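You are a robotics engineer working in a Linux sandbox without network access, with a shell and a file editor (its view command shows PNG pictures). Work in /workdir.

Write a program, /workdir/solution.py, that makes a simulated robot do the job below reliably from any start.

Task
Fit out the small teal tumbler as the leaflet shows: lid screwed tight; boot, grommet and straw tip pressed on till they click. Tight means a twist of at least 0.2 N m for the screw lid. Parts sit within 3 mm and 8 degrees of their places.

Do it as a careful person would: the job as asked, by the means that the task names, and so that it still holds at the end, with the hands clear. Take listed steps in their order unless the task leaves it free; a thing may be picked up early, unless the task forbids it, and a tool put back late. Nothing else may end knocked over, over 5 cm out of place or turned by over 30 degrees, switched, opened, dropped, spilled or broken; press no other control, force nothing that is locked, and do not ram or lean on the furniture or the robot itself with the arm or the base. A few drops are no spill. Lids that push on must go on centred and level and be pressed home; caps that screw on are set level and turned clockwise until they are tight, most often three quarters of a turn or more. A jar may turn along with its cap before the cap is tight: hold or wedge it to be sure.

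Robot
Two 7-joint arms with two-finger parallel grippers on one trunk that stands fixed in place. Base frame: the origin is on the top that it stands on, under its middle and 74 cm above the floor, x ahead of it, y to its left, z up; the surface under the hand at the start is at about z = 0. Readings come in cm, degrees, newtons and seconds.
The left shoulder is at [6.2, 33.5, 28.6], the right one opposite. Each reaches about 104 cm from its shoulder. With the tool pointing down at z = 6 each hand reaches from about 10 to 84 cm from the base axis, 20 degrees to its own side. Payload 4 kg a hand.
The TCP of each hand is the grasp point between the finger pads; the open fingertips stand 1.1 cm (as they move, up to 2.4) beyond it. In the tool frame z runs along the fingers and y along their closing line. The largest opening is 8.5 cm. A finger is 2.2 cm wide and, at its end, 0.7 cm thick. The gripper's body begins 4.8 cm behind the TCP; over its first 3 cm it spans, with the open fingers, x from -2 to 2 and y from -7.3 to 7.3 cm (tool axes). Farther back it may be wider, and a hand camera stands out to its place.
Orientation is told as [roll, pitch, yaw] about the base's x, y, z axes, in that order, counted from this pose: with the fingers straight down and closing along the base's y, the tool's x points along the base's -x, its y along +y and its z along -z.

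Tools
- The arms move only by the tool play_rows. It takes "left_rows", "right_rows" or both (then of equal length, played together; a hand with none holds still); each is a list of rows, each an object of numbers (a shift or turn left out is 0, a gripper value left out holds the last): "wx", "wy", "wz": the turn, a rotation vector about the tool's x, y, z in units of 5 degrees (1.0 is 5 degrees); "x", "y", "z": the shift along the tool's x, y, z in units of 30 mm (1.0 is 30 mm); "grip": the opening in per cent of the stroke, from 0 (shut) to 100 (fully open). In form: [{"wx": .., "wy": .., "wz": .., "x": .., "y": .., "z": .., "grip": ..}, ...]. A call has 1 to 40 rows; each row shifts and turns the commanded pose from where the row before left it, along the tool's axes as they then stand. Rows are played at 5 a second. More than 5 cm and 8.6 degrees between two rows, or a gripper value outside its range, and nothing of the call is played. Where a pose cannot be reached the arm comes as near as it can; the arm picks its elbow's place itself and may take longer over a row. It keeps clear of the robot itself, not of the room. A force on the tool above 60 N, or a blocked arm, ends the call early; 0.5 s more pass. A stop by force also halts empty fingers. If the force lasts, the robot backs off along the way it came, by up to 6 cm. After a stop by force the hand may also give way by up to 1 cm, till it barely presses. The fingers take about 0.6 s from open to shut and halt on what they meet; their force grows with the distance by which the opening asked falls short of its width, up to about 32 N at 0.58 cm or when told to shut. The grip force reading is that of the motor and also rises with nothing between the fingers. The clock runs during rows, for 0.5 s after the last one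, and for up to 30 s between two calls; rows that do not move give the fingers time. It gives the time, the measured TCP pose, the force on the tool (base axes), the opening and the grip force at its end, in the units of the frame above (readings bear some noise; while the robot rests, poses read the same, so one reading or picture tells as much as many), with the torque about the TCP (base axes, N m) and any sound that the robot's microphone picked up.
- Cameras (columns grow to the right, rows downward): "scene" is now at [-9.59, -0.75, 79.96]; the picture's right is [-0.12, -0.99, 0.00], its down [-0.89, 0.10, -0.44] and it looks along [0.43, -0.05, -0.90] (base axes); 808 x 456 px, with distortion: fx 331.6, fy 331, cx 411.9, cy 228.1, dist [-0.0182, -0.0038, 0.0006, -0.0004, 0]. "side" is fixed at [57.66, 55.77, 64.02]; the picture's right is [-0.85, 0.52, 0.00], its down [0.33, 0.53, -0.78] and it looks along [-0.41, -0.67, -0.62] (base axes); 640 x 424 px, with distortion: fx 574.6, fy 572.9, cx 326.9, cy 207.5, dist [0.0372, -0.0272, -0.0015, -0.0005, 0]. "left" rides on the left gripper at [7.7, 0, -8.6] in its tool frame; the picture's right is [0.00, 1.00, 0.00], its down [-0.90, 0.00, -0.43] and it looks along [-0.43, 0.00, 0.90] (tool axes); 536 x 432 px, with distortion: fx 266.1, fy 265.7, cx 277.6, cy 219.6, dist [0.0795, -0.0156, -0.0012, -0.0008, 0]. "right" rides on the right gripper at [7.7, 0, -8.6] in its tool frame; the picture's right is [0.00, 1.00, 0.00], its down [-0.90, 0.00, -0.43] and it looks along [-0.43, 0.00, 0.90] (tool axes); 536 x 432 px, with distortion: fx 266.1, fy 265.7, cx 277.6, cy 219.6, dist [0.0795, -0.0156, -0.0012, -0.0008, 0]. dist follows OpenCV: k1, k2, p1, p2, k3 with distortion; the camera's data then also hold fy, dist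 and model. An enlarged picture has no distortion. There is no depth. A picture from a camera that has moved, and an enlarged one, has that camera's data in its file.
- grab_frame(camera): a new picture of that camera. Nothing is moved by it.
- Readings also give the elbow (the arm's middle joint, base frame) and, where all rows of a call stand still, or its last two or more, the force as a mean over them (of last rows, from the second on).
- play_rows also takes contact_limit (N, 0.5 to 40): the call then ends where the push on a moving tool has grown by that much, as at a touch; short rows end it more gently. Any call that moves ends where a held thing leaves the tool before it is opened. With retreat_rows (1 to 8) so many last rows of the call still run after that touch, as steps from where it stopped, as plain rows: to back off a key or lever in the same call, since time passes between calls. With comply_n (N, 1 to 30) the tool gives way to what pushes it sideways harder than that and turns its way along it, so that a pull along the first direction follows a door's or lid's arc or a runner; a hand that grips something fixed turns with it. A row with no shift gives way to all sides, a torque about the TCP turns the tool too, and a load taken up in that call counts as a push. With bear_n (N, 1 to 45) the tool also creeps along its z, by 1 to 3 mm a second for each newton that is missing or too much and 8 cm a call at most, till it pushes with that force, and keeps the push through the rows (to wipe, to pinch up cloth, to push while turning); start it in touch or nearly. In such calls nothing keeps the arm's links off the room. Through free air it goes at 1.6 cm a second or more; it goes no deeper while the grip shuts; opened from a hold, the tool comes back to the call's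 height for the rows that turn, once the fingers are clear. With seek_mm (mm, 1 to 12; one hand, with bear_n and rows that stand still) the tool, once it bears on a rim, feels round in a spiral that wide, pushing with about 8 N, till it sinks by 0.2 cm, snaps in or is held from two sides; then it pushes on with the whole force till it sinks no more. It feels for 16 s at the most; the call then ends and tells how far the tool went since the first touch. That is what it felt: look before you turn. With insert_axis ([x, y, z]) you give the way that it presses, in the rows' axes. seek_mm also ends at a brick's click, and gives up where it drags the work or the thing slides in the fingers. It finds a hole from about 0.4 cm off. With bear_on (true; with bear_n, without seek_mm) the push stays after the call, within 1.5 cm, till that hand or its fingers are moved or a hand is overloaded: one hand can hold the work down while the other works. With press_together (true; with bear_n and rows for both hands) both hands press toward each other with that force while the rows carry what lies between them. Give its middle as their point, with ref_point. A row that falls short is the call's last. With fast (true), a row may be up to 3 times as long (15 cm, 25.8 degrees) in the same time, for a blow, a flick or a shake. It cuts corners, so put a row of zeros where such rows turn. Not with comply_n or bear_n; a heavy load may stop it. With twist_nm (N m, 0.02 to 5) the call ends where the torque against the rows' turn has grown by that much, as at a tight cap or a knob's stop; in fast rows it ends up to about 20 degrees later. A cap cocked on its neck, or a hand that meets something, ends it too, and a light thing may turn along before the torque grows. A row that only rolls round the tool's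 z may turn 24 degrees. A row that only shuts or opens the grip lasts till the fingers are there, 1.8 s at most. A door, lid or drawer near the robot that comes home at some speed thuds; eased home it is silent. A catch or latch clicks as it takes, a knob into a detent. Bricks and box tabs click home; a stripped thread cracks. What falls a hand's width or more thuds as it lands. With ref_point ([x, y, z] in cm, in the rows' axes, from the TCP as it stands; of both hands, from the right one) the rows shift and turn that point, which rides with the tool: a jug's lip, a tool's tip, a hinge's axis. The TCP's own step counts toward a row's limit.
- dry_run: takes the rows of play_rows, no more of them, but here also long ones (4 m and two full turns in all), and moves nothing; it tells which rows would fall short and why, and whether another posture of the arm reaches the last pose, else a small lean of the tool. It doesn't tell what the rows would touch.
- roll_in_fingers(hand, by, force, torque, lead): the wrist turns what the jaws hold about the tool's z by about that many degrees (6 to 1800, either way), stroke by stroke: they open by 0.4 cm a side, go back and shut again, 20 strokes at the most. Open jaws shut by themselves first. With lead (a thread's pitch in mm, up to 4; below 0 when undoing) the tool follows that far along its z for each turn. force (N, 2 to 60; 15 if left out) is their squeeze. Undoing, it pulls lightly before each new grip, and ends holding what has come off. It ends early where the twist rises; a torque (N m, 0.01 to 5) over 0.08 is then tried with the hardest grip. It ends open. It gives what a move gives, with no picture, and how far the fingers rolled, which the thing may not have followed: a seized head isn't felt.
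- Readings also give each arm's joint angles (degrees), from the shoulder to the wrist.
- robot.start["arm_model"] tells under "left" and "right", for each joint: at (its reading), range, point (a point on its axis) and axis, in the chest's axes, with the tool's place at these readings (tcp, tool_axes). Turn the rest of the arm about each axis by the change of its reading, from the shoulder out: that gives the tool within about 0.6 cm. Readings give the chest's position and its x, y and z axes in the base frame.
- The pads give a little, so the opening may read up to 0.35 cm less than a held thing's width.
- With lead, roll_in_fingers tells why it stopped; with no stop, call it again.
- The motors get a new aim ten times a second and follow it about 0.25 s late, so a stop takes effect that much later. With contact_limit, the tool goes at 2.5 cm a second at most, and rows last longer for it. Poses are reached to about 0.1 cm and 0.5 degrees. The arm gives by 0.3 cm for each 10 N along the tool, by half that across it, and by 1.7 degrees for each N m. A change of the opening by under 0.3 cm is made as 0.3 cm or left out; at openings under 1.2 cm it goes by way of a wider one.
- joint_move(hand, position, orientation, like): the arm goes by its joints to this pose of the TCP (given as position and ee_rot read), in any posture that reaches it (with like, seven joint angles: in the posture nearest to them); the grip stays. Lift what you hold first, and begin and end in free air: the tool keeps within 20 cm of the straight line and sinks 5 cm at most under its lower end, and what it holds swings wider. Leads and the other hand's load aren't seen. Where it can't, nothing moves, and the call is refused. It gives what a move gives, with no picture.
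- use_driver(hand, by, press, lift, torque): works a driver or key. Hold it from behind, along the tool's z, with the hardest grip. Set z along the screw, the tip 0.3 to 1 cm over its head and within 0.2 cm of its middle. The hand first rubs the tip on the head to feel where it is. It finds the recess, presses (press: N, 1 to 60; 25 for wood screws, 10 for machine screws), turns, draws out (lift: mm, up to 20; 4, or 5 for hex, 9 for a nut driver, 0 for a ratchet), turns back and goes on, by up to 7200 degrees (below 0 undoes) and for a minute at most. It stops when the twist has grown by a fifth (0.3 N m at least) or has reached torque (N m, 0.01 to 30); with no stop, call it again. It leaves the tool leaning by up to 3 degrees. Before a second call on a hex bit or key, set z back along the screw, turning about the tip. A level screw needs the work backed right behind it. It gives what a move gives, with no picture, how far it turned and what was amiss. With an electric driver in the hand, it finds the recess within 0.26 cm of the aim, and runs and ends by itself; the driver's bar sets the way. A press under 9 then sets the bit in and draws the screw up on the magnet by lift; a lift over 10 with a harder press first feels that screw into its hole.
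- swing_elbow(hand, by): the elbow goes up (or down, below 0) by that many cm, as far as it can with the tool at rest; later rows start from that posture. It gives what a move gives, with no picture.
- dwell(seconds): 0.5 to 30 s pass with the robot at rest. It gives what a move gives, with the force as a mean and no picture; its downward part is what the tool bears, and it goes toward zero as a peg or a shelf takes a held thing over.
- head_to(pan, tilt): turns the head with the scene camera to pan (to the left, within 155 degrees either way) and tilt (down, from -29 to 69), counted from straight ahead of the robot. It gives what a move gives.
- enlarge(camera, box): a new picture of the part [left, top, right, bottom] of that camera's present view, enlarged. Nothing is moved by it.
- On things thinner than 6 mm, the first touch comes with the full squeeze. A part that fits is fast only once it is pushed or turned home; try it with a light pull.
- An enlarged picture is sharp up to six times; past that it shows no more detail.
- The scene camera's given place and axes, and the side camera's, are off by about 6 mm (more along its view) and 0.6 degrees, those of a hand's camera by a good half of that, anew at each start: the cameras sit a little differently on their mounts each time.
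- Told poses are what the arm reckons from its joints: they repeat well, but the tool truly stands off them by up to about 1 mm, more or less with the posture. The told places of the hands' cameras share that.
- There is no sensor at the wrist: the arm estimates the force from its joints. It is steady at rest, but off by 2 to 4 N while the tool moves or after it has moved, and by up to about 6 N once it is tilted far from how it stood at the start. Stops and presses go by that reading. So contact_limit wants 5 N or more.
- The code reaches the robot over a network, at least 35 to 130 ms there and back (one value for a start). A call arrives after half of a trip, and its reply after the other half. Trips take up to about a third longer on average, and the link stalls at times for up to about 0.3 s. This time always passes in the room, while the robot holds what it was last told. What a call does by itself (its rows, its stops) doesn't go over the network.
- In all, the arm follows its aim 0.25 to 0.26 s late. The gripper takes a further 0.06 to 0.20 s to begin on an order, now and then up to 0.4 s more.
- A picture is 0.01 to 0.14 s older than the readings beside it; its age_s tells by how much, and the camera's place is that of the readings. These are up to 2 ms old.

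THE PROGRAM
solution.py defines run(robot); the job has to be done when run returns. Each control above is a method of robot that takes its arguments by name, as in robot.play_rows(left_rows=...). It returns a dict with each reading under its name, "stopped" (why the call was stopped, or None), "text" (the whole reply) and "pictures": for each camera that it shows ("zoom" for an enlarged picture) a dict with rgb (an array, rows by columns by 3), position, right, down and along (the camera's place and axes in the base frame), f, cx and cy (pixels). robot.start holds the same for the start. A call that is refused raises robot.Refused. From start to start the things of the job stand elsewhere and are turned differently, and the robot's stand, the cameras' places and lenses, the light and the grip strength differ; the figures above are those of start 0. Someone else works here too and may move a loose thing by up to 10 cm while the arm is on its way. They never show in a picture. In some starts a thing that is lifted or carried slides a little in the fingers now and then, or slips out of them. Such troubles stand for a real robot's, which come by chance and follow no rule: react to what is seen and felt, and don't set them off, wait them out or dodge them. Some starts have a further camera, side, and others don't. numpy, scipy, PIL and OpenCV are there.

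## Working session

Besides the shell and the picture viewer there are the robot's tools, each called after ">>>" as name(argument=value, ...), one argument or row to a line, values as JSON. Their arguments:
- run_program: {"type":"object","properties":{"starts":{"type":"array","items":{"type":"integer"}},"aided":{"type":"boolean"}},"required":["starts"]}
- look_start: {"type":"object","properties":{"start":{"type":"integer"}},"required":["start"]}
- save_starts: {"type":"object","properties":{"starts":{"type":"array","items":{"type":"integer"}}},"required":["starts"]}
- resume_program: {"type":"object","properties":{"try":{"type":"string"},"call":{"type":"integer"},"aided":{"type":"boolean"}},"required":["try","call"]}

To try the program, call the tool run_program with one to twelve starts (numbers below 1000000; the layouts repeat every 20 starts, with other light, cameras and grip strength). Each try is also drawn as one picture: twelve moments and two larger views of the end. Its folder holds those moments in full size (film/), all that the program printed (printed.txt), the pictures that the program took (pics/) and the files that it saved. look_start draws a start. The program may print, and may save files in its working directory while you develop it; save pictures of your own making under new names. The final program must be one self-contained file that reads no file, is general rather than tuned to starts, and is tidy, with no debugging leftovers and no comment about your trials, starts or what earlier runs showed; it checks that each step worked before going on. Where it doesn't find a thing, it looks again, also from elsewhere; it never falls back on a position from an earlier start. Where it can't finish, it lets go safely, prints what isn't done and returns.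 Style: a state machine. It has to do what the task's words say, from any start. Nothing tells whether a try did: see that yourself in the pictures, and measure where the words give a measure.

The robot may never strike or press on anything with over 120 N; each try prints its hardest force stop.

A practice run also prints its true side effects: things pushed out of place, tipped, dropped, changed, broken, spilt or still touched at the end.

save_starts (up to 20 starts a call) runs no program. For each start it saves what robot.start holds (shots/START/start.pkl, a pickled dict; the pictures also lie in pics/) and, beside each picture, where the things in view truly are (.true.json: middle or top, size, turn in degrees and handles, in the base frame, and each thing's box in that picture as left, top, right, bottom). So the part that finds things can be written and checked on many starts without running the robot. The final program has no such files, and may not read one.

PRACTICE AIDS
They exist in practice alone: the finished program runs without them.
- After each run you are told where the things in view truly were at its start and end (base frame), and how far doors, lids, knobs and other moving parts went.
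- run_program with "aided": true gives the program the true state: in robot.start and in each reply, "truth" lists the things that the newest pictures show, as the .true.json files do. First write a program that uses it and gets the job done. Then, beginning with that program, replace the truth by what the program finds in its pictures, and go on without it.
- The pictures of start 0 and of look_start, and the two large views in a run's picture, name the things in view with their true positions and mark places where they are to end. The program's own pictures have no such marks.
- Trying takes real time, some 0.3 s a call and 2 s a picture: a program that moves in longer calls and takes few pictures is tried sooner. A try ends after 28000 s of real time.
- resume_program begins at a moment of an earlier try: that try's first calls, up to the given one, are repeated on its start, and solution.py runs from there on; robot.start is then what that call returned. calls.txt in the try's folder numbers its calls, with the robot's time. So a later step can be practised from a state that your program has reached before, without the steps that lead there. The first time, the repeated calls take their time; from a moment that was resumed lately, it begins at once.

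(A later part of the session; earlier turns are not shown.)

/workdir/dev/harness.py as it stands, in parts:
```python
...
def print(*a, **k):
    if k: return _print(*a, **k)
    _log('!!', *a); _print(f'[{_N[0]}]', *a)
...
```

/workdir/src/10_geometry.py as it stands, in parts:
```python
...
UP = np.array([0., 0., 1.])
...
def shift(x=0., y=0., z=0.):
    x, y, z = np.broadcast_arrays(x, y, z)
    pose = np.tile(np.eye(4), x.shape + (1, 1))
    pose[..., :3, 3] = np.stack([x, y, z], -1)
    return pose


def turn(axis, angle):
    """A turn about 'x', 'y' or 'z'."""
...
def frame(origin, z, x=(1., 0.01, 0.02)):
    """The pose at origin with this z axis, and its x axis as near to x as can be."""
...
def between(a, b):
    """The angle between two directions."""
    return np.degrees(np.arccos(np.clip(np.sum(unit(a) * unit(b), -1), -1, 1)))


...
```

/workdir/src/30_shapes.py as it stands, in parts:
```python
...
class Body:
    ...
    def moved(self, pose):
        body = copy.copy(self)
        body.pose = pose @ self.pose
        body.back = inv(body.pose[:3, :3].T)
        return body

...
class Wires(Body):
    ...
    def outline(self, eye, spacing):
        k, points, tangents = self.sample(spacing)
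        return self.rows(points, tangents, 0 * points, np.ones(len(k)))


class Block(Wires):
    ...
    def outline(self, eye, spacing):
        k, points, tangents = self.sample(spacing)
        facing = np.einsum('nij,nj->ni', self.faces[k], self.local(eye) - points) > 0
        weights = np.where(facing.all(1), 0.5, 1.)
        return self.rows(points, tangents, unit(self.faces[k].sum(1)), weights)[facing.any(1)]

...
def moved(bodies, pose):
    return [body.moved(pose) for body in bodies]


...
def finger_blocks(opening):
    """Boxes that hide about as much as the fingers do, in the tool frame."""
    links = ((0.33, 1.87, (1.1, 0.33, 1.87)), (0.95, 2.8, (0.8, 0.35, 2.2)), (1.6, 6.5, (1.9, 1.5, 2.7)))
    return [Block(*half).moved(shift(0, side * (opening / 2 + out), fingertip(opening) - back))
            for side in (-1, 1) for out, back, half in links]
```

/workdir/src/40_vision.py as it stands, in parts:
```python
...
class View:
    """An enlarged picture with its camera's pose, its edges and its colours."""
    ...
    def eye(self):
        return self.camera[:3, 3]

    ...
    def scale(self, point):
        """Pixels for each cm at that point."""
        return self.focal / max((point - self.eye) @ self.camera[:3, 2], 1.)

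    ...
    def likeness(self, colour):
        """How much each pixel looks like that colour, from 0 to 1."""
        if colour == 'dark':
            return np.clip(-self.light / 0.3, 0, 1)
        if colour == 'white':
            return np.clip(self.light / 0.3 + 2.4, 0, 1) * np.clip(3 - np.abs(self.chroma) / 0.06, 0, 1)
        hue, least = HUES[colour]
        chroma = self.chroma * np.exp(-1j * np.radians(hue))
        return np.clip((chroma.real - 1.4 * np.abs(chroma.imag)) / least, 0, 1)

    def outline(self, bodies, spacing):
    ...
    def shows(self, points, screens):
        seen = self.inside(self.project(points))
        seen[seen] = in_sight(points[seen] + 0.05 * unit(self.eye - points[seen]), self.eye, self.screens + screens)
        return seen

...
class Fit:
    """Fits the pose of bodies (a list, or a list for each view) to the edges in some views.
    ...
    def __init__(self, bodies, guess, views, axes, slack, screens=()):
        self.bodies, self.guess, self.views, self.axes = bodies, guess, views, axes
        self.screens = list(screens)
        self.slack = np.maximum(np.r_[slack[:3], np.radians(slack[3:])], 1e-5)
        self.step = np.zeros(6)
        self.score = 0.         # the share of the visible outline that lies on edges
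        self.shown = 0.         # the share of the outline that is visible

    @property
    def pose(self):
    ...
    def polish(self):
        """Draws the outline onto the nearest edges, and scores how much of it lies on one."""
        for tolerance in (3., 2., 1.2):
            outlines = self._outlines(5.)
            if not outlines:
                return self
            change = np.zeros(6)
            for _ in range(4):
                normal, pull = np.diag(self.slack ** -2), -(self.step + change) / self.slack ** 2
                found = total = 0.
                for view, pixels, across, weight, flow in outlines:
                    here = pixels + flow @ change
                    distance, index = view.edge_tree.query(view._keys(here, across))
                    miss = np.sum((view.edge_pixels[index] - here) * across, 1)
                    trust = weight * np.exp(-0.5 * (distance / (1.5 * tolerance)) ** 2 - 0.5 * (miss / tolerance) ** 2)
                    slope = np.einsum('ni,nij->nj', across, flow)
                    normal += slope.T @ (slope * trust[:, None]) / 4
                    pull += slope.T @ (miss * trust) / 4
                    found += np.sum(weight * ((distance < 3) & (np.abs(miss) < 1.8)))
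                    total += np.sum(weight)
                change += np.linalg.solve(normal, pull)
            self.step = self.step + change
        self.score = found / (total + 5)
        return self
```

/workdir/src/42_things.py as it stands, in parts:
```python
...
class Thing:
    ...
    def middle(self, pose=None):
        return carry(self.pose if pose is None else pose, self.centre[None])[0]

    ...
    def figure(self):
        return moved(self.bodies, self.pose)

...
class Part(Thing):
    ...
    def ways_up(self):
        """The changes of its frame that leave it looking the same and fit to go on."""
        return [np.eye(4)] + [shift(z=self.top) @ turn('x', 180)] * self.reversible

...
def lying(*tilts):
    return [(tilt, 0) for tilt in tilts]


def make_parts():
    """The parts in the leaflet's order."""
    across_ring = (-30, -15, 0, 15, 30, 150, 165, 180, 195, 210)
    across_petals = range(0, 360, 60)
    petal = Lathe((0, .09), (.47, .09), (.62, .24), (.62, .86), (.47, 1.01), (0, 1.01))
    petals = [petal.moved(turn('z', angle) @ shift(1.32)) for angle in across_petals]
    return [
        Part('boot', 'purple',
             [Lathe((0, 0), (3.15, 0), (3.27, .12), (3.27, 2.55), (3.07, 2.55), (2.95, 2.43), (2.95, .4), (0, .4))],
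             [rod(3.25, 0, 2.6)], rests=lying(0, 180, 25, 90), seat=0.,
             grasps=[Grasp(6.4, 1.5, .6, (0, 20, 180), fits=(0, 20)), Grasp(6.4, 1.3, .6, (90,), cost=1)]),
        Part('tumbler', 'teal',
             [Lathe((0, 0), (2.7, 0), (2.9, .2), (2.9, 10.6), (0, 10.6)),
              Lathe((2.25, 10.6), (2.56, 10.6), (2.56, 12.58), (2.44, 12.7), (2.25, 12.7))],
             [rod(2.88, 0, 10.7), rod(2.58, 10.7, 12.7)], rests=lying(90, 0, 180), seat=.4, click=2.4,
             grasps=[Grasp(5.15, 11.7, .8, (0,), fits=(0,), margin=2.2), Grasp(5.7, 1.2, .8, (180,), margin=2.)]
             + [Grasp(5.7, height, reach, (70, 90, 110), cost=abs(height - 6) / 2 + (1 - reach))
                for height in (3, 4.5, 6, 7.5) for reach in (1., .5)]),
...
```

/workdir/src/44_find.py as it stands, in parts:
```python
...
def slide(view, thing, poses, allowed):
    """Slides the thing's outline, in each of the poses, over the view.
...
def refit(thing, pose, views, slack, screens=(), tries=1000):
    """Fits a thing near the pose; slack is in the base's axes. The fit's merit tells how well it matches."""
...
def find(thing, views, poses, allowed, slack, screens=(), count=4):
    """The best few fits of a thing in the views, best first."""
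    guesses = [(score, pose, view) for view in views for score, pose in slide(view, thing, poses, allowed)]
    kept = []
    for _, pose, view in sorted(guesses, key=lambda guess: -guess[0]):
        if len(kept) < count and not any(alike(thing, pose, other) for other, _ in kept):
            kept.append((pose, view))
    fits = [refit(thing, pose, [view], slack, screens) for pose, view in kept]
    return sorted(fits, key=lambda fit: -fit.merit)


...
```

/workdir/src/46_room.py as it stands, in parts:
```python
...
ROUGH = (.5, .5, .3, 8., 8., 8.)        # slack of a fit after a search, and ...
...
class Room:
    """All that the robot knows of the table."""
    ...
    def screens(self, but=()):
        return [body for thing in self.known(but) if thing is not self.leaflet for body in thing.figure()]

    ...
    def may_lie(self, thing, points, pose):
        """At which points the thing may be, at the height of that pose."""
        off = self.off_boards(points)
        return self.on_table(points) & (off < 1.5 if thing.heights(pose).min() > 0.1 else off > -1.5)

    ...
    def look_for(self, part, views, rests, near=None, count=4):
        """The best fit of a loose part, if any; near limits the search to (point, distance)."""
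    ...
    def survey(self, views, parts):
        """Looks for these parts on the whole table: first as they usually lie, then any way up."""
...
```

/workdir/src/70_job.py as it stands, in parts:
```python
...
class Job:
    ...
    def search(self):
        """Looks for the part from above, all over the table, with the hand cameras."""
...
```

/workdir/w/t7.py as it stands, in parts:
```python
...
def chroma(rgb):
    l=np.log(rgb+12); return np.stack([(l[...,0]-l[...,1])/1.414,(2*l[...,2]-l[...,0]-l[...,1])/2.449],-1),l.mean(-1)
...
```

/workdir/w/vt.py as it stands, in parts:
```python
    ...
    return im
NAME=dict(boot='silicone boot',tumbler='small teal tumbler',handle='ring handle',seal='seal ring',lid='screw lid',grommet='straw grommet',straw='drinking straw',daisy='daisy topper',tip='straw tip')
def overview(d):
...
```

```bash
cd /workdir; ls runs/018_start0 | head -60; cut -c1-230 runs/018_start0/log.txt | head -150
```

```text
calls.txt
film
film.png
fit_0013.jpg
fit_0015.jpg
fit_0017.jpg
fit_0020.jpg
fit_0022.jpg
fit_0024.jpg
fit_0025.jpg
fit_0026.jpg
fit_0027.jpg
fit_0033.jpg
fit_0036.jpg
fit_0041.jpg
fit_0048.jpg
fit_0049.jpg
fit_0050.jpg
fit_0051.jpg
fit_0053.jpg
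fit_0054.jpg
fit_0055.jpg
fit_0056.jpg
fit_0058.jpg
fit_0059.jpg
fit_0060.jpg
fit_0061.jpg
fit_0063.jpg
fit_0064.jpg
fit_0065.jpg
fit_0066.jpg
fit_0068.jpg
fit_0069.jpg
fit_0070.jpg
fit_0071.jpg
fit_0073.jpg
fit_0074.jpg
fit_0075.jpg
fit_0076.jpg
fit_0078.jpg
fit_0079.jpg
fit_0080.jpg
fit_0081.jpg
fit_0083.jpg
fit_0084.jpg
fit_0085.jpg
fit_0086.jpg
fit_0088.jpg
fit_0089.jpg
fit_0090.jpg
fit_0091.jpg
log.txt
pics
printed.txt
solution.py
view_0013.pkl
view_0015.pkl
view_0017.pkl
view_0020.pkl
view_0022.pkl
== prepare boot [0]
  1 head_to  
  2 grab_frame scene 
  3 l joint t=4.2 p=[47.9, 20.75, 31.59] r=[-2.3, 4.4, 60.8] F=[1.3, 0.8, 0.3] Mz=0.09 w=8.53  
  4 l joint t=7.0 p=[43.48, 34.32, 36.09] r=[0.5, 5.2, 120.8] F=[0.8, 1.1, 0.5] Mz=-0.19 w=8.53  
  5 l joint t=9.8 p=[35.94, 43.05, 37.98] r=[0.0, 0.1, -179.9] F=[0.5, 1.0, 3.1] Mz=0.0 w=8.53  
  6 r joint t=12.5 p=[35.12, -32.35, 41.79] r=[6.7, -11.3, -40.0] F=[-1.3, 0.1, -0.6] Mz=-0.19 w=8.53  
  7 r joint t=15.1 p=[33.6, -33.9, 44.56] r=[12.6, -15.3, -77.0] F=[-0.3, -0.5, -1.5] Mz=-0.11 w=8.53  
  8 r joint t=17.6 p=[34.52, -35.25, 42.44] r=[13.9, -13.2, -111.2] F=[-0.2, 0.6, -0.8] Mz=0.08 w=8.53  
  9 r joint t=20.1 p=[35.94, -38.53, 38.94] r=[9.4, -6.9, -145.2] F=[0.7, -0.9, -0.2] Mz=0.08 w=8.53  
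  10 r joint t=22.7 p=[35.98, -42.98, 37.99] r=[-0.1, 0.0, 179.9] F=[-0.3, -1.1, -1.1] Mz=0.02 w=8.53  
  11 grab_frame left 
  12 l grip1.5 t=24.1 p=[35.95, 43.03, 37.98] r=[-0.1, 0.1, 180.0] F=[0.5, 1.0, 2.9] Mz=-0.01 w=1.48  
  13 enlarge left [189, 203, 367, 346]
  14 l grip5.0 t=25.5 p=[35.95, 43.03, 37.98] r=[-0.1, 0.1, 180.0] F=[0.3, 0.9, 3.1] Mz=-0.01 w=4.97  
  15 enlarge left [158, 184, 397, 377]
  16 l grip8.5 t=26.8 p=[35.95, 43.02, 37.97] r=[-0.1, 0.1, 180.0] F=[0.4, 1.0, 2.9] Mz=-0.01 w=8.53  
  17 enlarge left [86, 122, 469, 431]
     fit calibrate score 0.95 shown 1.00 step [-0.29  0.02  0.37] [-0.74  0.6  -0.02]
     fit calibrate score 0.95 shown 1.00 step [-0.29  0.02  0.37] [-0.74  0.6  -0.02]
  18 grab_frame right 
  19 r grip1.5 t=28.8 p=[35.98, -42.97, 37.98] r=[-0.1, 0.0, 180.0] F=[-0.3, -1.0, -1.1] Mz=0.03 w=1.48  
  20 enlarge right [190, 202, 368, 345]
  21 r grip5.0 t=30.1 p=[35.98, -42.97, 37.98] r=[-0.1, 0.0, 180.0] F=[-0.4, -1.0, -1.1] Mz=0.02 w=4.97  
  22 enlarge right [161, 185, 396, 374]
  23 r grip8.5 t=31.2 p=[35.98, -42.97, 37.98] r=[-0.1, 0.0, 180.0] F=[-0.3, -1.0, -1.1] Mz=0.02 w=8.53  
  24 enlarge right [91, 128, 467, 431]
     fit calibrate score 0.98 shown 1.00 step [-0.09  0.01  0.07] [-0.42  0.44 -0.03]
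     fit calibrate score 0.98 shown 1.00 step [-0.09  0.01  0.07] [-0.42  0.44 -0.03]
   after prepare cpu 1.3: boot: none
== survey boot [24]
  25 enlarge scene [196, 84, 626, 326]
     fit register score 0.94 shown 1.00 step [ 0.07 -1.57  0.15] [-1.05 -0.04 -0.02]
     fit register score 0.94 shown 1.00 step [0.05 0.02 0.04] [ 0.01 -0.03  0.  ]
     fit register score 0.93 shown 1.00 step [-0.01  0.03  0.  ] [ 0.02  0.01 -0.  ]
  26 enlarge scene [215, 166, 447, 298]
  27 enlarge scene [375, 166, 607, 297]
     look_for 0.83 boot at [21.7  -1.73  0.94] err [ 0.2  -0.23 -0.36] tilt 0.2/0 age 0
     look_for 0.56 tumbler at [38.51 18.76  2.78] err [ 3.01  1.16 -1.82] tilt 88.7/90 age 0
     look_for 0.71 handle at [23.31 15.32  5.97] err [ 0.01 -0.28  0.07] tilt 1.2/0 age 0
     look_for 0.82 seal at [20.43 24.68  2.86] err [ 0.13 -0.32 -0.04] tilt 0.6/0 age 0
     look_for 0.69 lid at [22.13 -1.74  1.05] err [-9.97 14.06 -1.75] tilt 11.4/0 age 0
     look_for 0.75 grommet at [ 25.48 -11.76   1.96] err [ 0.08 -0.16 -0.04] tilt 1.4/0 age 0
     look_for 0.92 straw at [ 32.68 -24.5    9.04] err [-0.22 -0.1  -0.06] tilt 0.4/0 age 0
     look_for 0.72 daisy at [ 23.8  -16.97   3.11] err [ 0.   -0.17 -0.09] tilt 2.1/0 age 0
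     look_for 0.82 tip at [ 22.12 -22.16   3.9 ] err [ 0.02 -0.06  0.  ] tilt 2.0/0 age 0
     look_for 0.20 lid at [29.6  13.14  2.76] err [-2.5  28.94 -0.04] tilt 6.8/0 age 0
     look_for 0.02 lid at [25.19 17.56  4.09] err [-6.91 33.36  1.29] tilt 30.0/0 age 0
   after survey cpu 11.6: boot at [21.7  -1.73  0.94] err [ 0.2  -0.23 -0.36] tilt 0.2/0 age 0
== next boot [27]
   after next cpu 0.0: boot at [21.7  -1.73  0.94] err [ 0.2  -0.23 -0.36] tilt 0.2/0 age 0
== inspect boot [27]
  28 r joint t=46.1 p=[38.99, -28.46, 33.57] r=[0.4, 0.5, -120.9] F=[-0.6, -1.1, 0.2] Mz=-0.01 w=8.53  
  29 r joint t=48.5 p=[34.23, -13.17, 28.75] r=[0.6, 0.5, -60.8] F=[-0.6, -1.2, -1.0] Mz=0.15 w=8.53  
  30 r joint t=50.8 p=[21.65, -1.76, 23.67] r=[-0.2, -0.2, -0.2] F=[-1.0, -0.3, -0.4] Mz=0.08 w=8.53  
  31 r joint t=52.9 p=[21.67, -1.7, 9.71] r=[-0.1, 0.1, 0.0] F=[-0.8, -1.8, 0.2] Mz=-0.03 w=8.53  
  32 r grip8.5 t=53.7 p=[21.69, -1.69, 9.75] r=[0.0, 0.0, 0.0] F=[-0.7, -1.6, 0.2] Mz=-0.04 w=8.53  
  33 enlarge right [119, 57, 435, 311]
     fit review:board score 0.72 shown 0.12 step [-0.14  0.14 -0.  ] [ 0.  -0.  -0.1]
     fit review:board score 0.75 shown 0.27 step [ 0.01  0.67 -0.  ] [-0.    0.    0.19]
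     fit review:leaflet score 0.13 shown 0.10 step [ 1.84 -0.02  0.  ] [ 0.   -0.   -0.32]
     fit review:grommet score 0.83 shown 0.79 step [-0.07  0.25 -0.  ] [0.   0.   0.01]
     look_for 0.82 boot at [21.48 -1.4   1.34] err [-0.02  0.1   0.04] tilt 179.9/0 age 0
     fit settled:boot score 0.82 shown 1.00 step [-0.01 -0.    0.01] [ 0.01 -0.25  0.  ]
   after inspect cpu 1.0: boot at [21.5  -1.4   1.29] err [-0.    0.1  -0.01] tilt 179.7/0 age 0
== pick boot [33]
  34 r grip8.0 t=55.7 p=[21.69, -1.7, 9.74] r=[0.0, 0.0, 0.0] F=[-0.7, -1.6, 0.1] Mz=-0.03 w=8.03  
  35 r joint t=57.8 p=[21.44, -1.39, 5.34] r=[-0.1, -0.1, -15.0] F=[0.7, -0.9, 0.8] Mz=0.19 w=8.03  
  36 enlarge right [184, 165, 374, 318]
     fit pick:boot score 0.86 shown 1.00 step [ 0.01 -0.02  0.1 ] [-0.18  0.64 -0.  ]
  37 r n2 t=59.0 p=[21.56, -1.38, 5.37] r=[-0.2, 0.3, -14.9] F=[-0.2, -1.4, 0.4] Mz=0.12 w=8.03  
  38 r n7 t=61.0 p=[21.54, -1.42, 2.37] r=[-0.3, 0.3, -14.9] F=[-0.8, -0.6, 0.3] Mz=0.16 w=8.03 {'contact_limit': 7} 
  39 r grip0.0 t=62.7 p=[21.5, -1.38, 2.53] r=[-0.1, 0.2, -14.9] F=[0.8, -1.6, 3.5] Mz=0.08 w=4.39  
  40 r n10 t=65.3 p=[21.53, -1.4, 6.36] r=[-0.1, 0.2, -14.9] F=[-0.7, -1.2, -0.6] Mz=-0.1 w=4.39 {'contact_limit': 15} 
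   after pick cpu 0.4: boot at [21.5  -1.39  5.38] err [-0.    0.01  0.28] tilt 179.8/0 age 0
== hand_over boot [40]
  41 enlarge right [161, 181, 397, 371]
     fit see_hold score 0.18 shown 0.62 step [-0.35  0.   -0.19] [ 0.84  1.95 -0.01]
     fit see_hold score 0.16 shown 0.51 step [-0.91 -0.11  0.94] [-0.14  2.33 -0.22]
   after hand_over cpu 0.1: boot at [21.5  -1.39  5.38] err [-0.    0.01  0.28] tilt 179.8/0 age 0
!! boot: the boot is not seen in the fingers
== recover boot [41]
  42 l grip8.5 t=66.3 p=[35.95, 43.02, 37.97] r=[-0.1, 0.1, 180.0] F=[0.6, 0.9, 2.8] Mz=0.0 w=8.53  
   after recover cpu 0.0: boot at [21.49 -1.41  5.36] err [-0.01 -0.01  0.26] tilt 179.8/0 age 0
== survey boot [42]
  43 r joint t=68.4 p=[21.51, -1.47, 20.37] r=[-0.2, 0.4, -14.8] F=[-0.5, -0.9, -0.5] Mz=-0.12 w=4.39  
  44 r joint t=70.5 p=[36.69, -11.35, 30.61] r=[0.4, -0.6, -71.2] F=[-0.6, -0.8, -0.5] Mz=-0.03 w=4.39  
  45 r joint t=72.7 p=[41.9, -28.08, 41.6] r=[0.9, -0.4, -126.1] F=[-1.0, -0.6, -2.0] Mz=-0.21 w=4.39  
  46 r joint t=74.8 p=[35.98, -42.93, 51.99] r=[-0.3, -0.1, 179.8] F=[0.1, -0.3, -0.9] Mz=0.06 w=4.39  
  47 r joint t=77.0 p=[35.97, -42.98, 37.99] r=[0.3, 0.0, -179.8] F=[-1.4, -0.6, -1.1] Mz=0.07 w=4.39  
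  48 enlarge scene [196, 84, 626, 326]
     fit register score 0.81 shown 1.00 step [-0.18 -0.43 -0.19] [-0.23  0.14 -0.19]
  49 enlarge scene [215, 166, 447, 298]
  50 enlarge scene [375, 166, 607, 297]
     look_for 0.58 tumbler at [38.48 18.75  2.78] err [ 2.98  1.15 -1.82] tilt 88.5/90 age 0
     look_for 0.72 handle at [23.27 15.33  5.91] err [-0.03 -0.27  0.01] tilt 1.4/0 age 0
     look_for 0.82 seal at [20.42 24.68  2.85] err [ 0.12 -0.32 -0.05] tilt 0.5/0 age 0
     look_for 0.22 lid at [29.58 13.12  2.71] err [-2.52 28.92 -0.09] tilt 5.9/0 age 0
     look_for 0.71 grommet at [ 25.06 -11.59   2.54] err [-0.34  0.01  0.54] tilt 0.6/0 age 0
     look_for 0.91 straw at [ 32.43 -24.4    9.03] err [-0.47  0.   -0.07] tilt 0.6/0 age 0
     look_for 0.72 daisy at [ 23.99 -17.04   2.35] err [ 0.19 -0.24 -0.85] tilt 2.7/0 age 0
     look_for 0.81 tip at [ 22.29 -22.26   3.11] err [ 0.19 -0.16 -0.79] tilt 2.0/0 age 0
     look_for 0.00 lid at [25.43 17.63  3.49] err [-6.67 33.43  0.69] tilt 146.5/0 age 0
   after survey cpu 8.1: boot at [ 36.   -42.98  37.01] err [0.1  0.02 0.21] tilt 179.7/0 age 0
== next boot [50]
   after next cpu 0.0: boot at [ 36.   -42.98  37.01] err [0.1  0.02 0.21] tilt 179.7/0 age 0
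== line_up boot [50]
   after line_up cpu 0.0: boot at [ 36.   -42.98  37.01] err [0.1  0.02 0.21] tilt 179.7/0 age 0
== hand_over boot [50]
  51 enlarge right [160, 180, 397, 371]
     fit see_hold score 0.31 shown 0.74 step [-0.2   0.16  0.09] [ 0.63 -1.33  0.13]
     fit see_hold score 0.09 shown 0.54 step [-0.5  -0.   -0.04] [-0.29  1.12 -0.01]
   after hand_over cpu 0.1: boot at [ 36.   -42.98  37.01] err [0.1  0.02 0.21] tilt 179.7/0 age 0
!! boot: the boot is not seen in the fingers
== recover boot [51]
  52 l grip8.5 t=86.2 p=[35.95, 43.02, 37.97] r=[-0.1, 0.1, 180.0] F=[0.5, 1.0, 2.9] Mz=0.0 w=8.53  
   after recover cpu 0.0: boot at [ 36.   -42.98  37.  ] err [0.1  0.02 0.2 ] tilt 179.7/0 age 0
== survey boot [52]
  53 enlarge scene [196, 84, 626, 326]
     fit register score 0.82 shown 1.00 step [-0.1  -0.27 -0.01] [-0.17  0.07 -0.01]
  54 enlarge scene [215, 166, 447, 298]
  55 enlarge scene [375, 166, 607, 297]
     look_for 0.58 tumbler at [38.5  18.75  2.78] err [ 3.    1.15 -1.82] tilt 88.3/90 age 0
     look_for 0.76 handle at [23.54 15.42  5.39] err [ 0.24 -0.18 -0.51] tilt 2.2/0 age 0
     look_for 0.82 seal at [20.4  24.67  2.85] err [ 0.1  -0.33 -0.05] tilt 0.5/0 age 0
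     look_for 0.33 lid at [25.5  18.34  2.78] err [-6.6  34.14 -0.02] tilt 4.0/0 age 0
     look_for 0.71 grommet at [ 25.04 -11.59   2.54] err [-0.36  0.01  0.54] tilt 1.2/0 age 0
     look_for 0.91 straw at [ 32.39 -24.4    9.03] err [-0.51  0.   -0.07] tilt 0.7/0 age 0
     look_for 0.72 daisy at [ 23.62 -16.87   3.09] err [-0.18 -0.07 -0.11] tilt 2.1/0 age 0
     look_for 0.81 tip at [ 22.26 -22.26   3.11] err [ 0.16 -0.16 -0.79] tilt 2.2/0 age 0
     look_for 0.08 lid at [24.92 17.9   4.11] err [-7.18 33.7   1.31] tilt 29.7/0 age 0
   after survey cpu 7.8: boot at [ 36.   -42.98  37.  ] err [0.1  0.02 0.2 ] tilt 179.7/0 age 0
== next boot [55]
   after next cpu 0.0: boot at [ 36.   -42.98  37.  ] err [0.1  0.02 0.2 ] tilt 179.7/0 age 0
== line_up boot [55]
   after line_up cpu 0.0: boot at [ 36.   -42.98  37.  ] err [0.1  0.02 0.2 ] tilt 179.7/0 age 0
== hand_over boot [55]
  56 enlarge right [160, 180, 397, 371]
     fit see_hold score 0.20 shown 0.66 step [-0.41  0.08  0.36] [-0.62  0.92  0.04]
     fit see_hold score 0.24 shown 0.61 step [-0.47  0.05  0.17] [-1.46  2.82  0.22]
   after hand_over cpu 0.1: boot at [ 36.   -42.98  37.  ] err [0.1  0.02 0.2 ] tilt 179.7/0 age 0
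!! boot: the boot is not seen in the fingers
== recover boot [56]
  57 l grip8.5 t=95.2 p=[35.95, 43.02, 37.97] r=[-0.1, 0.1, 180.0] F=[0.8, 1.2, 2.6] Mz=0.0 w=8.53  
   after recover cpu 0.0: boot at [ 36.   -42.98  37.  ] err [0.1  0.02 0.2 ] tilt 179.7/0 age 0
== survey boot [57]
  58 enlarge scene [196, 84, 626, 326]
     fit register score 0.82 shown 1.00 step [-0.05 -0.14 -0.01] [-0.09  0.03 -0.01]
  59 enlarge scene [215, 166, 447, 298]
  60 enlarge scene [375, 166, 607, 297]
```

```bash
cd /workdir; cat w/dm.py w/pm.py; cat > w/fm.py <<'E'
import sys,cv2,glob,numpy as np
# fm.py cols W run:ids ...   montage of fit overlays (prefix p for raw pictures)
cols,W=int(sys.argv[1]),int(sys.argv[2]); ims=[]
for a in sys.argv[3:]:
    run,ids=a.split(':'); d=sorted(glob.glob(f'runs/{run}*'))[0]
    for i in ids.split(','):
        if i.startswith('f'): f=sorted(glob.glob(f'{d}/film/*'))[int(i[1:])]
        elif i.startswith('p'): f=sorted(glob.glob(f'{d}/pics/*_zoom.*g')+glob.glob(f'{d}/pics/*zoom*.png'),key=lambda s:s)[[int(x[-8:-4]) for x in sorted(glob.glob(d+'/view_*.pkl'))].index(int(i[1:]))]
        else: f=f'{d}/fit_{int(i):04d}.jpg'
        im=cv2.imread(f); im=cv2.resize(im,(W,int(im.shape[0]*W/im.shape[1])),interpolation=cv2.INTER_AREA)
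        cv2.putText(im,f'{run}:{i}',(4,14),0,.45,(255,255,0),1); ims.append(im)
H=max(i.shape[0] for i in ims); ims=[np.pad(i,((0,H-i.shape[0]),(0,0),(0,0))) for i in ims]
while len(ims)%cols: ims.append(ims[0]*0)
cv2.imwrite('w/m.png',np.vstack([np.hstack(ims[k:k+cols]) for k in range(0,len(ims),cols)]))
E
ls runs/018_start0/pics | head -20; python3 w/fm.py 3 480 018:33,36,41,26,27,25
```

```text
import pickle,sys,cv2,numpy as np,glob,re
def montage(ims,cols,W,labels=None):
    out=[]
    for i,m in enumerate(ims):
        m=cv2.resize(np.ascontiguousarray(m),(W,int(m.shape[0]*W/m.shape[1])),interpolation=cv2.INTER_AREA)
        if labels: cv2.putText(m,labels[i],(3,14),0,0.45,(255,0,0),1)
        out.append(m)
    H=max(m.shape[0] for m in out); out=[np.pad(m,((0,H-m.shape[0]),(0,0),(0,0))) for m in out]
    while len(out)%cols: out.append(np.zeros_like(out[0]))
    cv2.imwrite('/workdir/w/m.png',np.vstack([np.hstack(out[i:i+cols]) for i in range(0,len(out),cols)])[...,::-1])
if __name__=='__main__':
    pat,tag,cols,W=sys.argv[1:5]; ims=[];lab=[]
    for f in sorted(glob.glob(pat+'/data.pkl')):
        for d in pickle.load(open(f,'rb')):
            if re.search(tag,d['tag']): ims.append(d['pic']['rgb']); lab.append(f.split('start')[1].split('/')[0]+' '+d['tag'])
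    montage(ims,int(cols),int(W),lab)
import sys,cv2,glob
from dm import montage
cols,W=int(sys.argv[1]),int(sys.argv[2]); ims=[];lab=[]
for a in sys.argv[3:]:
    r,ids=a.split(':')
    for i in ids.split(','):
        f=glob.glob(f'/workdir/runs/{r}*/pics/{int(i):03d}_*.png')[0]; ims.append(cv2.imread(f)[...,::-1]); lab.append(r+':'+i)
montage(ims,cols,W,lab)
000_left.json
000_left.png
000_right.json
000_right.png
000_scene.json
000_scene.png
000_side.json
000_side.png
002_scene.json
002_scene.png
015_left.json
015_left.png
017_zoom.json
017_zoom.png
019_zoom.json
019_zoom.png
021_zoom.json
021_zoom.png
022_right.json
022_right.png
```

View /workdir/w/m.png

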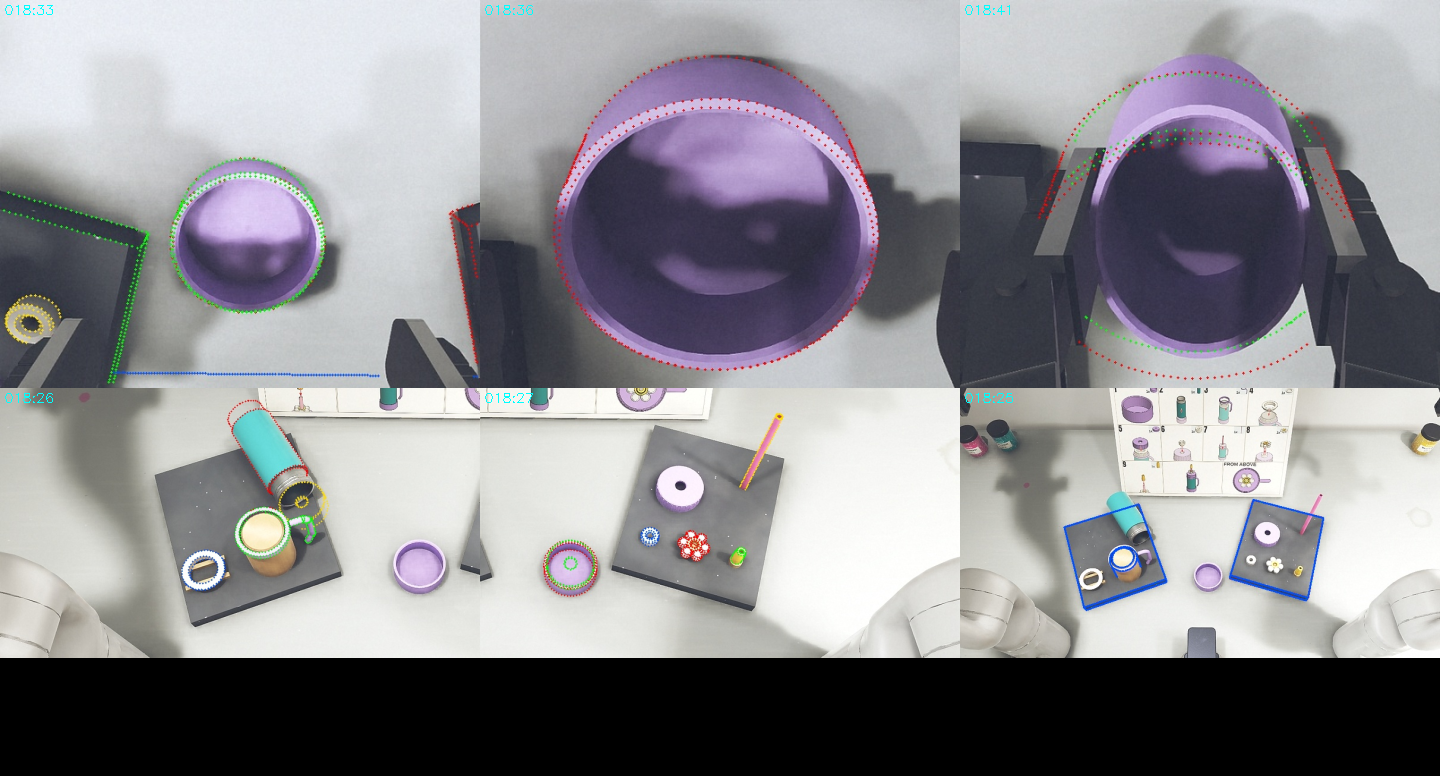

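```bash
cd /workdir; cat w/vt.py; cat w/t9.py; cat > w/vw.py <<'E'
import glob,pickle,sys,os,json,cv2,numpy as np
for _f in sorted(glob.glob('/workdir/src/[0-6]*.py')): exec(compile(open(_f).read(),_f,'exec'))
np.set_printoptions(precision=2,suppress=True,linewidth=200)
NAME=dict(boot='silicone boot',tumbler='small teal tumbler',handle='ring handle',seal='seal ring',lid='screw lid',grommet='straw grommet',straw='drinking straw',daisy='daisy topper',tip='straw tip')
def rundir(r): return sorted(glob.glob(f'/workdir/runs/{r}*'))[0]
def load(r,n):
    d=rundir(r); ids=sorted(int(x[-8:-4]) for x in glob.glob(d+'/view_*.pkl'))
    pics=sorted(glob.glob(d+'/pics/*_zoom.png'),key=lambda s:int(os.path.basename(s).split('_')[0]))
    D=pickle.load(open(f'{d}/view_{n:04d}.pkl','rb')); rgb=cv2.imread(pics[ids.index(n)-len(ids)])[...,::-1]
    scr=[b for p,o,h in D['tools'].values() for b in moved(finger_blocks(o),p)] if D['camera'][2,3]<70 else []
    v=View(dict(rgb=rgb,f=D['f'],cx=D['middle'][0],cy=D['middle'][1]),D['camera'],D['cast'],scr); v.im=rgb[...,::-1].copy(); v.k=0
    room=Room()
    for i,t in enumerate(room.fixtures+room.parts): t.pose=D['poses'][t.name+str(i)*(t.name=='board')]
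    for p in room.parts: p.fitted=p.name in D.get('fitted',())
    return v,room,D
def draw(v,bodies,screens=()):
    P,px,_,w=v.outline(bodies,5/v.scale(bodies[0].pose[:3,3])); s=v.shows(P,list(screens))
    for q in px[s]: cv2.circle(v.im,(int(round(q[0])),int(round(q[1]))),1,((0,0,255),(0,255,0),(255,80,0),(0,220,255))[v.k%4],-1)
    v.k+=1
def show(vs,cols=3,W=480):
    ims=[getattr(v,'im',v) for v in vs]; ims=[cv2.resize(i,(W,int(i.shape[0]*W/i.shape[1])),interpolation=cv2.INTER_AREA) for i in ims]
    H=max(i.shape[0] for i in ims); ims=[np.pad(i,((0,H-i.shape[0]),(0,0),(0,0))) for i in ims]
    while len(ims)%cols: ims.append(ims[0]*0)
    cv2.imwrite('/workdir/w/m.png',np.vstack([np.hstack(ims[k:k+cols]) for k in range(0,len(ims),cols)]))
def err(part,pose,D):
    t=D['truth'].get(NAME[part.name])
    return f"{part.name} err {part.middle(pose)-t['centre']} tilt {between(pose[:3,2],UP):.0f}/{t['tilt']}" if t else f'{part.name} {part.middle(pose)}'
E
cat > w/a1.py <<'E'
from vw import *
v,room,D=load('018',27)
print(v.rgb.shape, v.rgb[150:200:8,340], v.rgb[300:340:8,620], np.percentile(v.rgb.max(2),[50,80,95]))
v,room,D=load('018',41)
tool,op,hold=D['tools']['right']; b=room.named['boot']
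for sx in (1,1.05,1.1,1.15,1.2):
  for sy in (op/6.4,op/6.4*1.05):
    pose=tool@np.diag([sx,sy,1,1])@hold@b.ways_up()[0]@shift(z=2.55)@turn('x',180)
    f=Fit(moved(b.bodies,pose),np.eye(4),[v],tool,(.3,.1,.3,2,3,3)).search().polish(); print(sx,sy,f.score,f.step)
E
cd w; python3 a1.py
```

```text
import sys,glob,pickle,json,time,re
sys.path.insert(0,'/workdir/w')
from dm import montage
for f in sorted(glob.glob('/workdir/src/[0-4]*.py')): exec(compile(open(f).read(),f,'exec'))
np.set_printoptions(precision=2,suppress=True,linewidth=200)
def load(pat):
    out=[]
    for f in sorted(glob.glob('/workdir/runs/'+pat+'/data.pkl')):
        for d in pickle.load(open(f,'rb')): d['run']=f.split('/')[-2]; out.append(d)
    return out
def loadpic(path):
    j=json.load(open(path+'.json')); j['rgb']=cv2.imread(path+'.png')[...,::-1].copy(); return j
def draw(view,groups,edges=False,up=1,gain=1,screens=[]):
    im=np.clip(view.rgb*gain,0,255).astype(np.uint8); im=cv2.resize(im,None,fx=up,fy=up,interpolation=cv2.INTER_CUBIC)
    px=lambda p: np.clip(np.round((p+.5)*up-.5).astype(int),0,np.array(im.shape[1::-1])-1)
    if edges:
        e=px(view.edge_pixels); im[e[:,1],e[:,0]]=(0,255,255)
    for bodies in groups:
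        P,p,_,w=view.outline(bodies,4/view.scale(bodies[0].pose[:3,3])); s=view.shows(P,screens)
        for q,ww in zip(px(p[s]),w[s]): cv2.circle(im,tuple(int(x) for x in q),1,(255,0,0) if ww>.9 else (255,160,0),-1)
    return im
NAME=dict(boot='silicone boot',tumbler='small teal tumbler',handle='ring handle',seal='seal ring',lid='screw lid',grommet='straw grommet',straw='drinking straw',daisy='daisy topper',tip='straw tip')
def overview(d):
    p=dict(d['pic']); x0,y0,x1,y1=128,0,696,320; k=808/(x1-x0)
    p['rgb']=cv2.resize(p['rgb'][y0:y1,x0:x1],None,fx=k,fy=k,interpolation=cv2.INTER_CUBIC); p['f']*=k; p['cx']=(p['cx']-x0+.5)*k-.5; p['cy']=(p['cy']-y0+.5)*k-.5
    return View(p,told_camera(p),colour_cast(p['rgb']))
from vt import *
D=[d for d in load('01[67]*') if d['tag'] in('scene','tile')]; ims=[]
of=Room.look_for
def lf(s,part,*a,**k):
    f=of(s,part,*a,**k); part.m=getattr(part,'m','')+'/'+(f'{f.merit:.2f}' if f else '-'); return f
Room.look_for=lf
for i in range(0,len(D),3):
    d=D[i]; T=d['truth']
    if len(sys.argv)>1 and d['run'].split('start')[1] not in sys.argv[1:]: continue
    room=Room(); t=time.time(); v=overview(d); cast=colour_cast(d['pic']['rgb'])
    try: room.find_fixtures(v)
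    except Trouble as e: print(d['run'],e); continue
    t1=time.time(); V=[View(e['pic'],told_camera(e['pic']),cast) for e in D[i+1:i+3]]; room.survey(V,room.parts)
    E={p.name:(p.middle()-T[NAME[p.name]]['centre']) for p in room.parts if p.pose is not None}; m=np.median(list(E.values()),0)
    print(d['run'][9:],f'{t1-t:.1f} {time.time()-t1:.1f}',' '.join(f"{p.name[:3]}{p.m}"+(' NONE' if p.pose is None else (f" e{norm(E[p.name]-m):.1f}" if norm(E[p.name]-m)>.7 else '')+(f" t{between(p.pose[:3,2],UP):.0f}({T[NAME[p.name]]['tilt']})" if abs(between(p.pose[:3,2],UP)-T[NAME[p.name]]['tilt'])>8 else '')) for p in room.parts))
    ims+=[draw(w,[t.figure() for t in room.known()]) for w in V]
montage(ims[:4],2,808)
(455, 808, 3) [[253. 241. 255.]
 [119.  97. 141.]
 [ 66.  61.  80.]
 [252. 242. 255.]
 [254. 242. 254.]
 [254. 243. 255.]
 [255. 242. 255.]] [[253. 253. 251.]
 [253. 255. 252.]
 [252. 254. 251.]
 [254. 254. 252.]
 [254. 254. 254.]] [230. 248. 255.]
1 0.6859374999999999 0.7111392519560401 [-0.04  0.11  0.21  0.    0.01  0.  ]
1 0.7202343749999999 0.6837176303653779 [-0.3   0.11  0.55  0.   -0.03 -0.  ]
1.05 0.6859374999999999 0.6502913673939559 [-0.1   0.11  0.24  0.01  0.05 -0.  ]
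1.05 0.7202343749999999 0.7581201965478142 [-0.43  0.1   0.64  0.    0.01  0.  ]
1.1 0.6859374999999999 0.6221710778672803 [-0.16  0.11  0.25  0.    0.1   0.  ]
1.1 0.7202343749999999 0.6326839140718343 [-0.5   0.1   0.67  0.    0.05 -0.  ]
1.15 0.6859374999999999 0.5847901703031124 [-0.21  0.1   0.25 -0.    0.14  0.01]
1.15 0.7202343749999999 0.49896407977833807 [-0.52  0.11  0.16  0.   -0.02 -0.  ]
1.2 0.6859374999999999 0.4261984719060606 [-0.31  0.05  0.55 -0.02  0.11  0.04]
1.2 0.7202343749999999 0.5202938180258432 [-0.58  0.1   0.    0.   -0.05  0.  ]
```

```bash
cd /workdir; python3 - <<'E'
import re
def sub(f,a,b,c=1):
    s=open(f).read(); assert s.count(a)>=1,(f,a); open(f,'w').write(s.replace(a,b) if c==0 else s.replace(a,b,c))
f='src/40_vision.py'
sub(f,"""        return np.clip((chroma.real - 1.4 * np.abs(chroma.imag)) / least, 0, 1)
""","""        burnt_out = 0.5 * (self.rgb.min(2) > 228) * (colour == 'purple')
        return np.clip((chroma.real - 1.4 * np.abs(chroma.imag)) / least, burnt_out, 1)
""")
sub(f,"""        self.shown = 0.         # the share of the outline that is visible
""","""        self.shown = 0.         # the share of the outline that is visible
        self.support = 0        # how much of the pictures' edges it explains
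""")
sub(f,"found = total = 0.\n","found = total = self.support = 0\n")
sub(f,"""                    found += np.sum(weight * ((distance < 3) & (np.abs(miss) < 1.8)))
                    total += np.sum(weight)
""","""                    met = (distance < 3) & (np.abs(miss) < 1.8)
                    found, total = found + weight @ met, total + weight.sum()
                    self.support += len(np.unique(view.edge_pixels[index[met]] // 5 @ [1, 1000]))
""")
f='src/44_find.py'
sub(f,"return sorted(fits, key=lambda fit: -fit.merit)","return sorted(fits, key=lambda fit: -fit.merit * fit.support ** 0.5)")
f='src/42_things.py'
sub(f,"rests=lying(0, 180, 25, 90), seat=0.,","rests=lying(0, 180, 25, 90), seat=0., soft=True,")
E
cat > w/ed.py <<'E'
def sub(f,a,b,c=1):
    f='/workdir/'+f if '/' in f else [x for x in __import__('glob').glob(f'/workdir/src/{f}*')][0]
    s=open(f).read(); assert s.count(a)>=1,('MISSING',f,a); assert c==0 or s.count(a)==1,('MANY',f,a); open(f,'w').write(s.replace(a,b))
E
cat > w/a1.py <<'E'
from vw import *
import time
_find=find
def find(*a,**k):
    F=_find(*a,**k); print([f'{f.merit:.2f}/{f.support}/t{between(f.pose[:3,2],UP):.0f}' for f in F]); return F
import vw; vw.find=find
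v,room,D=load('018',33); b=room.named['boot']
f=room.look_for(b,[v],b.rests,(b.middle(),13),6); print(err(b,f.pose,D))
v1,room,D=load('018',26); v2,_,_=load('018',27); t=time.time()
room.survey([v1,v2],room.parts); print(time.time()-t)
for p in room.parts: print(err(p,p.pose,D) if p.pose is not None else None)
E
cd w; python3 a1.py
```

```text
['0.80/255/t0', '0.82/142/t180', '0.54/177/t8', '0.48/164/t31', '0.44/178/t25', '0.42/170/t10']
boot err [-0.02  0.1  -0.11] tilt 0/0
['0.83/119/t0', '0.53/52/t1', '0.15/35/t6']
['0.56/79/t89', '0.53/82/t77', '0.50/86/t91']
['0.71/155/t1', '0.59/127/t2', '0.53/100/t3']
['0.82/73/t1', '0.33/43/t5', '0.24/26/t9']
['0.69/62/t11', '0.30/18/t2', '0.16/31/t1']
['0.75/28/t1', '0.32/14/t1', '0.25/13/t1']
['0.92/65/t0', '0.46/31/t1', '0.31/26/t2']
['0.72/57/t2', '0.21/23/t1', '0.09/9/t4']
['0.82/20/t2', '0.22/10/t0', '0.00/0/t0']
['0.18/30/t12', '0.17/30/t1', '0.00/0/t0']
['0.02/5/t30', '0.01/4/t30', '0.00/0/t150']
11.399693012237549
boot err [ 0.2  -0.23 -0.36] tilt 0/0
tumbler err [ 3.01  1.16 -1.82] tilt 89/90
handle err [ 0.01 -0.28  0.07] tilt 1/0
seal err [ 0.13 -0.32 -0.04] tilt 1/0
None
grommet err [ 0.08 -0.16 -0.04] tilt 1/0
straw err [-0.22 -0.1  -0.06] tilt 0/0
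daisy err [ 0.   -0.17 -0.09] tilt 2/0
tip err [ 0.02 -0.06  0.  ] tilt 2/0
```

```bash
cd /workdir; cat > w/a1.py <<'E'
from vw import *
v1,room,D=load('018',26); v2,_,_=load('018',27); print(room.leaflet.pose)
lid=room.named['lid']; pose=shift(32.1,-16,1.8)
print(room.may_lie(lid,lid.middle(pose)[None],pose))
f=refit(lid,pose,[v2],ROUGH); print(f.merit,f.score,f.support,f.step); draw(v2,moved(lid.bodies,f.pose))
print(sorted([(round(s,2),*p[:3,3].round(1)) for s,p in slide(v2,lid,[shift(z=1.8)],lambda a,b:room.may_lie(lid,a,b))])[::-1][:5])
t=room.named['tumbler']
for s in (1,-1):
  d=turn('z',33)[:3,0]*s; pose=frame(np.array([35.5,17.4,4.65])-6.35*d,d)
  f=refit(t,pose,[v1],ROUGH,room.screens([t])); print(f.merit,f.score,f.support,f.step); draw(v1,moved(t.bodies,f.pose))
show([v1,v2,(np.dstack([v2.likeness('purple')]*3)*255).astype(np.uint8),(np.dstack([v2.edge_distance.min(0)<1]*3)*255).astype(np.uint8)],2,700)
E
cd w; python3 a1.py
```

```text
[[ 1.    0.    0.   26.95]
 [-0.    1.    0.   -3.91]
 [ 0.    0.    1.    0.  ]
 [ 0.    0.    0.    1.  ]]
[False]
0.8153619655384164 0.8577680525164114 79 [ 0.07  0.   -0.11  0.01 -0.01  0.  ]
[(np.float64(0.25), np.float64(24.1), np.float64(-15.8), np.float64(1.8)), (np.float64(0.23), np.float64(25.0), np.float64(-16.6), np.float64(1.8)), (np.float64(0.13), np.float64(32.5), np.float64(-27.2), np.float64(1.8)), (np.float64(0.08), np.float64(32.7), np.float64(-30.1), np.float64(1.8)), (np.float64(0.08), np.float64(17.8), np.float64(-24.8), np.float64(1.8))]
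0.4036688893547 0.5038167938931297 68 [ 0.29 -0.08 -0.1   0.01 -0.01 -0.01]
0.7435226516527705 0.7974377465744708 120 [ 0.13 -0.17 -0.09 -0.01  0.01 -0.01]
```

View /workdir/w/m.png

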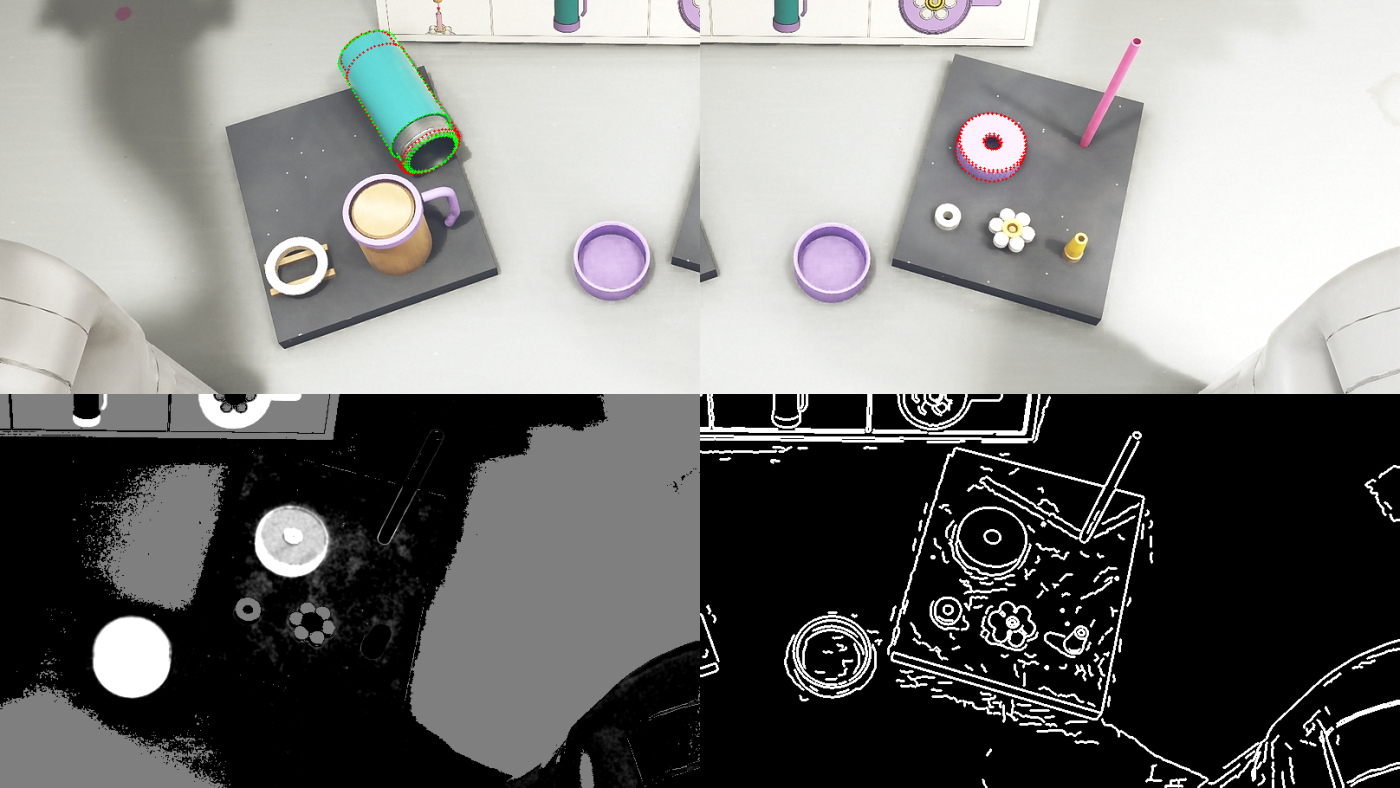

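```bash
cd /workdir; cat > w/a1.py <<'E'
from vw import *
v,room,D=load('018',25); v1,room,_=load('018',26)
L=room.leaflet; draw(v,L.figure())
F=find(L,[v],turn('z',np.arange(-36,37,6.)),lambda p,q:(p[:,0]>8)&(p[:,0]<80),(1,1,.1,.3,.3,5),count=4)
for f in F: print(f.merit,f.score,f.shown,f.support,f.pose[:3,3])
f=refit(L,shift(46,0,0),[v],(1,1,.1,.3,.3,5)); print(f.merit,f.score,f.shown,f.support,f.pose[:3,3]); draw(v,moved(L.bodies,f.pose))
show([v,cv2.imread('/workdir/runs/018_start0/pics/002_scene.png')],2,700)
E
cd w; python3 a1.py
```

```text
0.4413425922393799 0.4718045112781955 1.0 96 [27.02 -3.98 -0.02]
0.4007623948548969 0.44360902255639095 1.0 87 [27.07 12.29 -0.03]
0.40799728129059076 0.4296875 0.8888888888888888 82 [ 26.7  -29.88  -0.01]
0.15188808411306473 0.16100178890876565 0.9705014749262537 34 [29.02  3.67 -0.01]
0.6169213877020358 0.7925925925925926 0.48872180451127817 101 [44.5  -0.46 -0.06]
```

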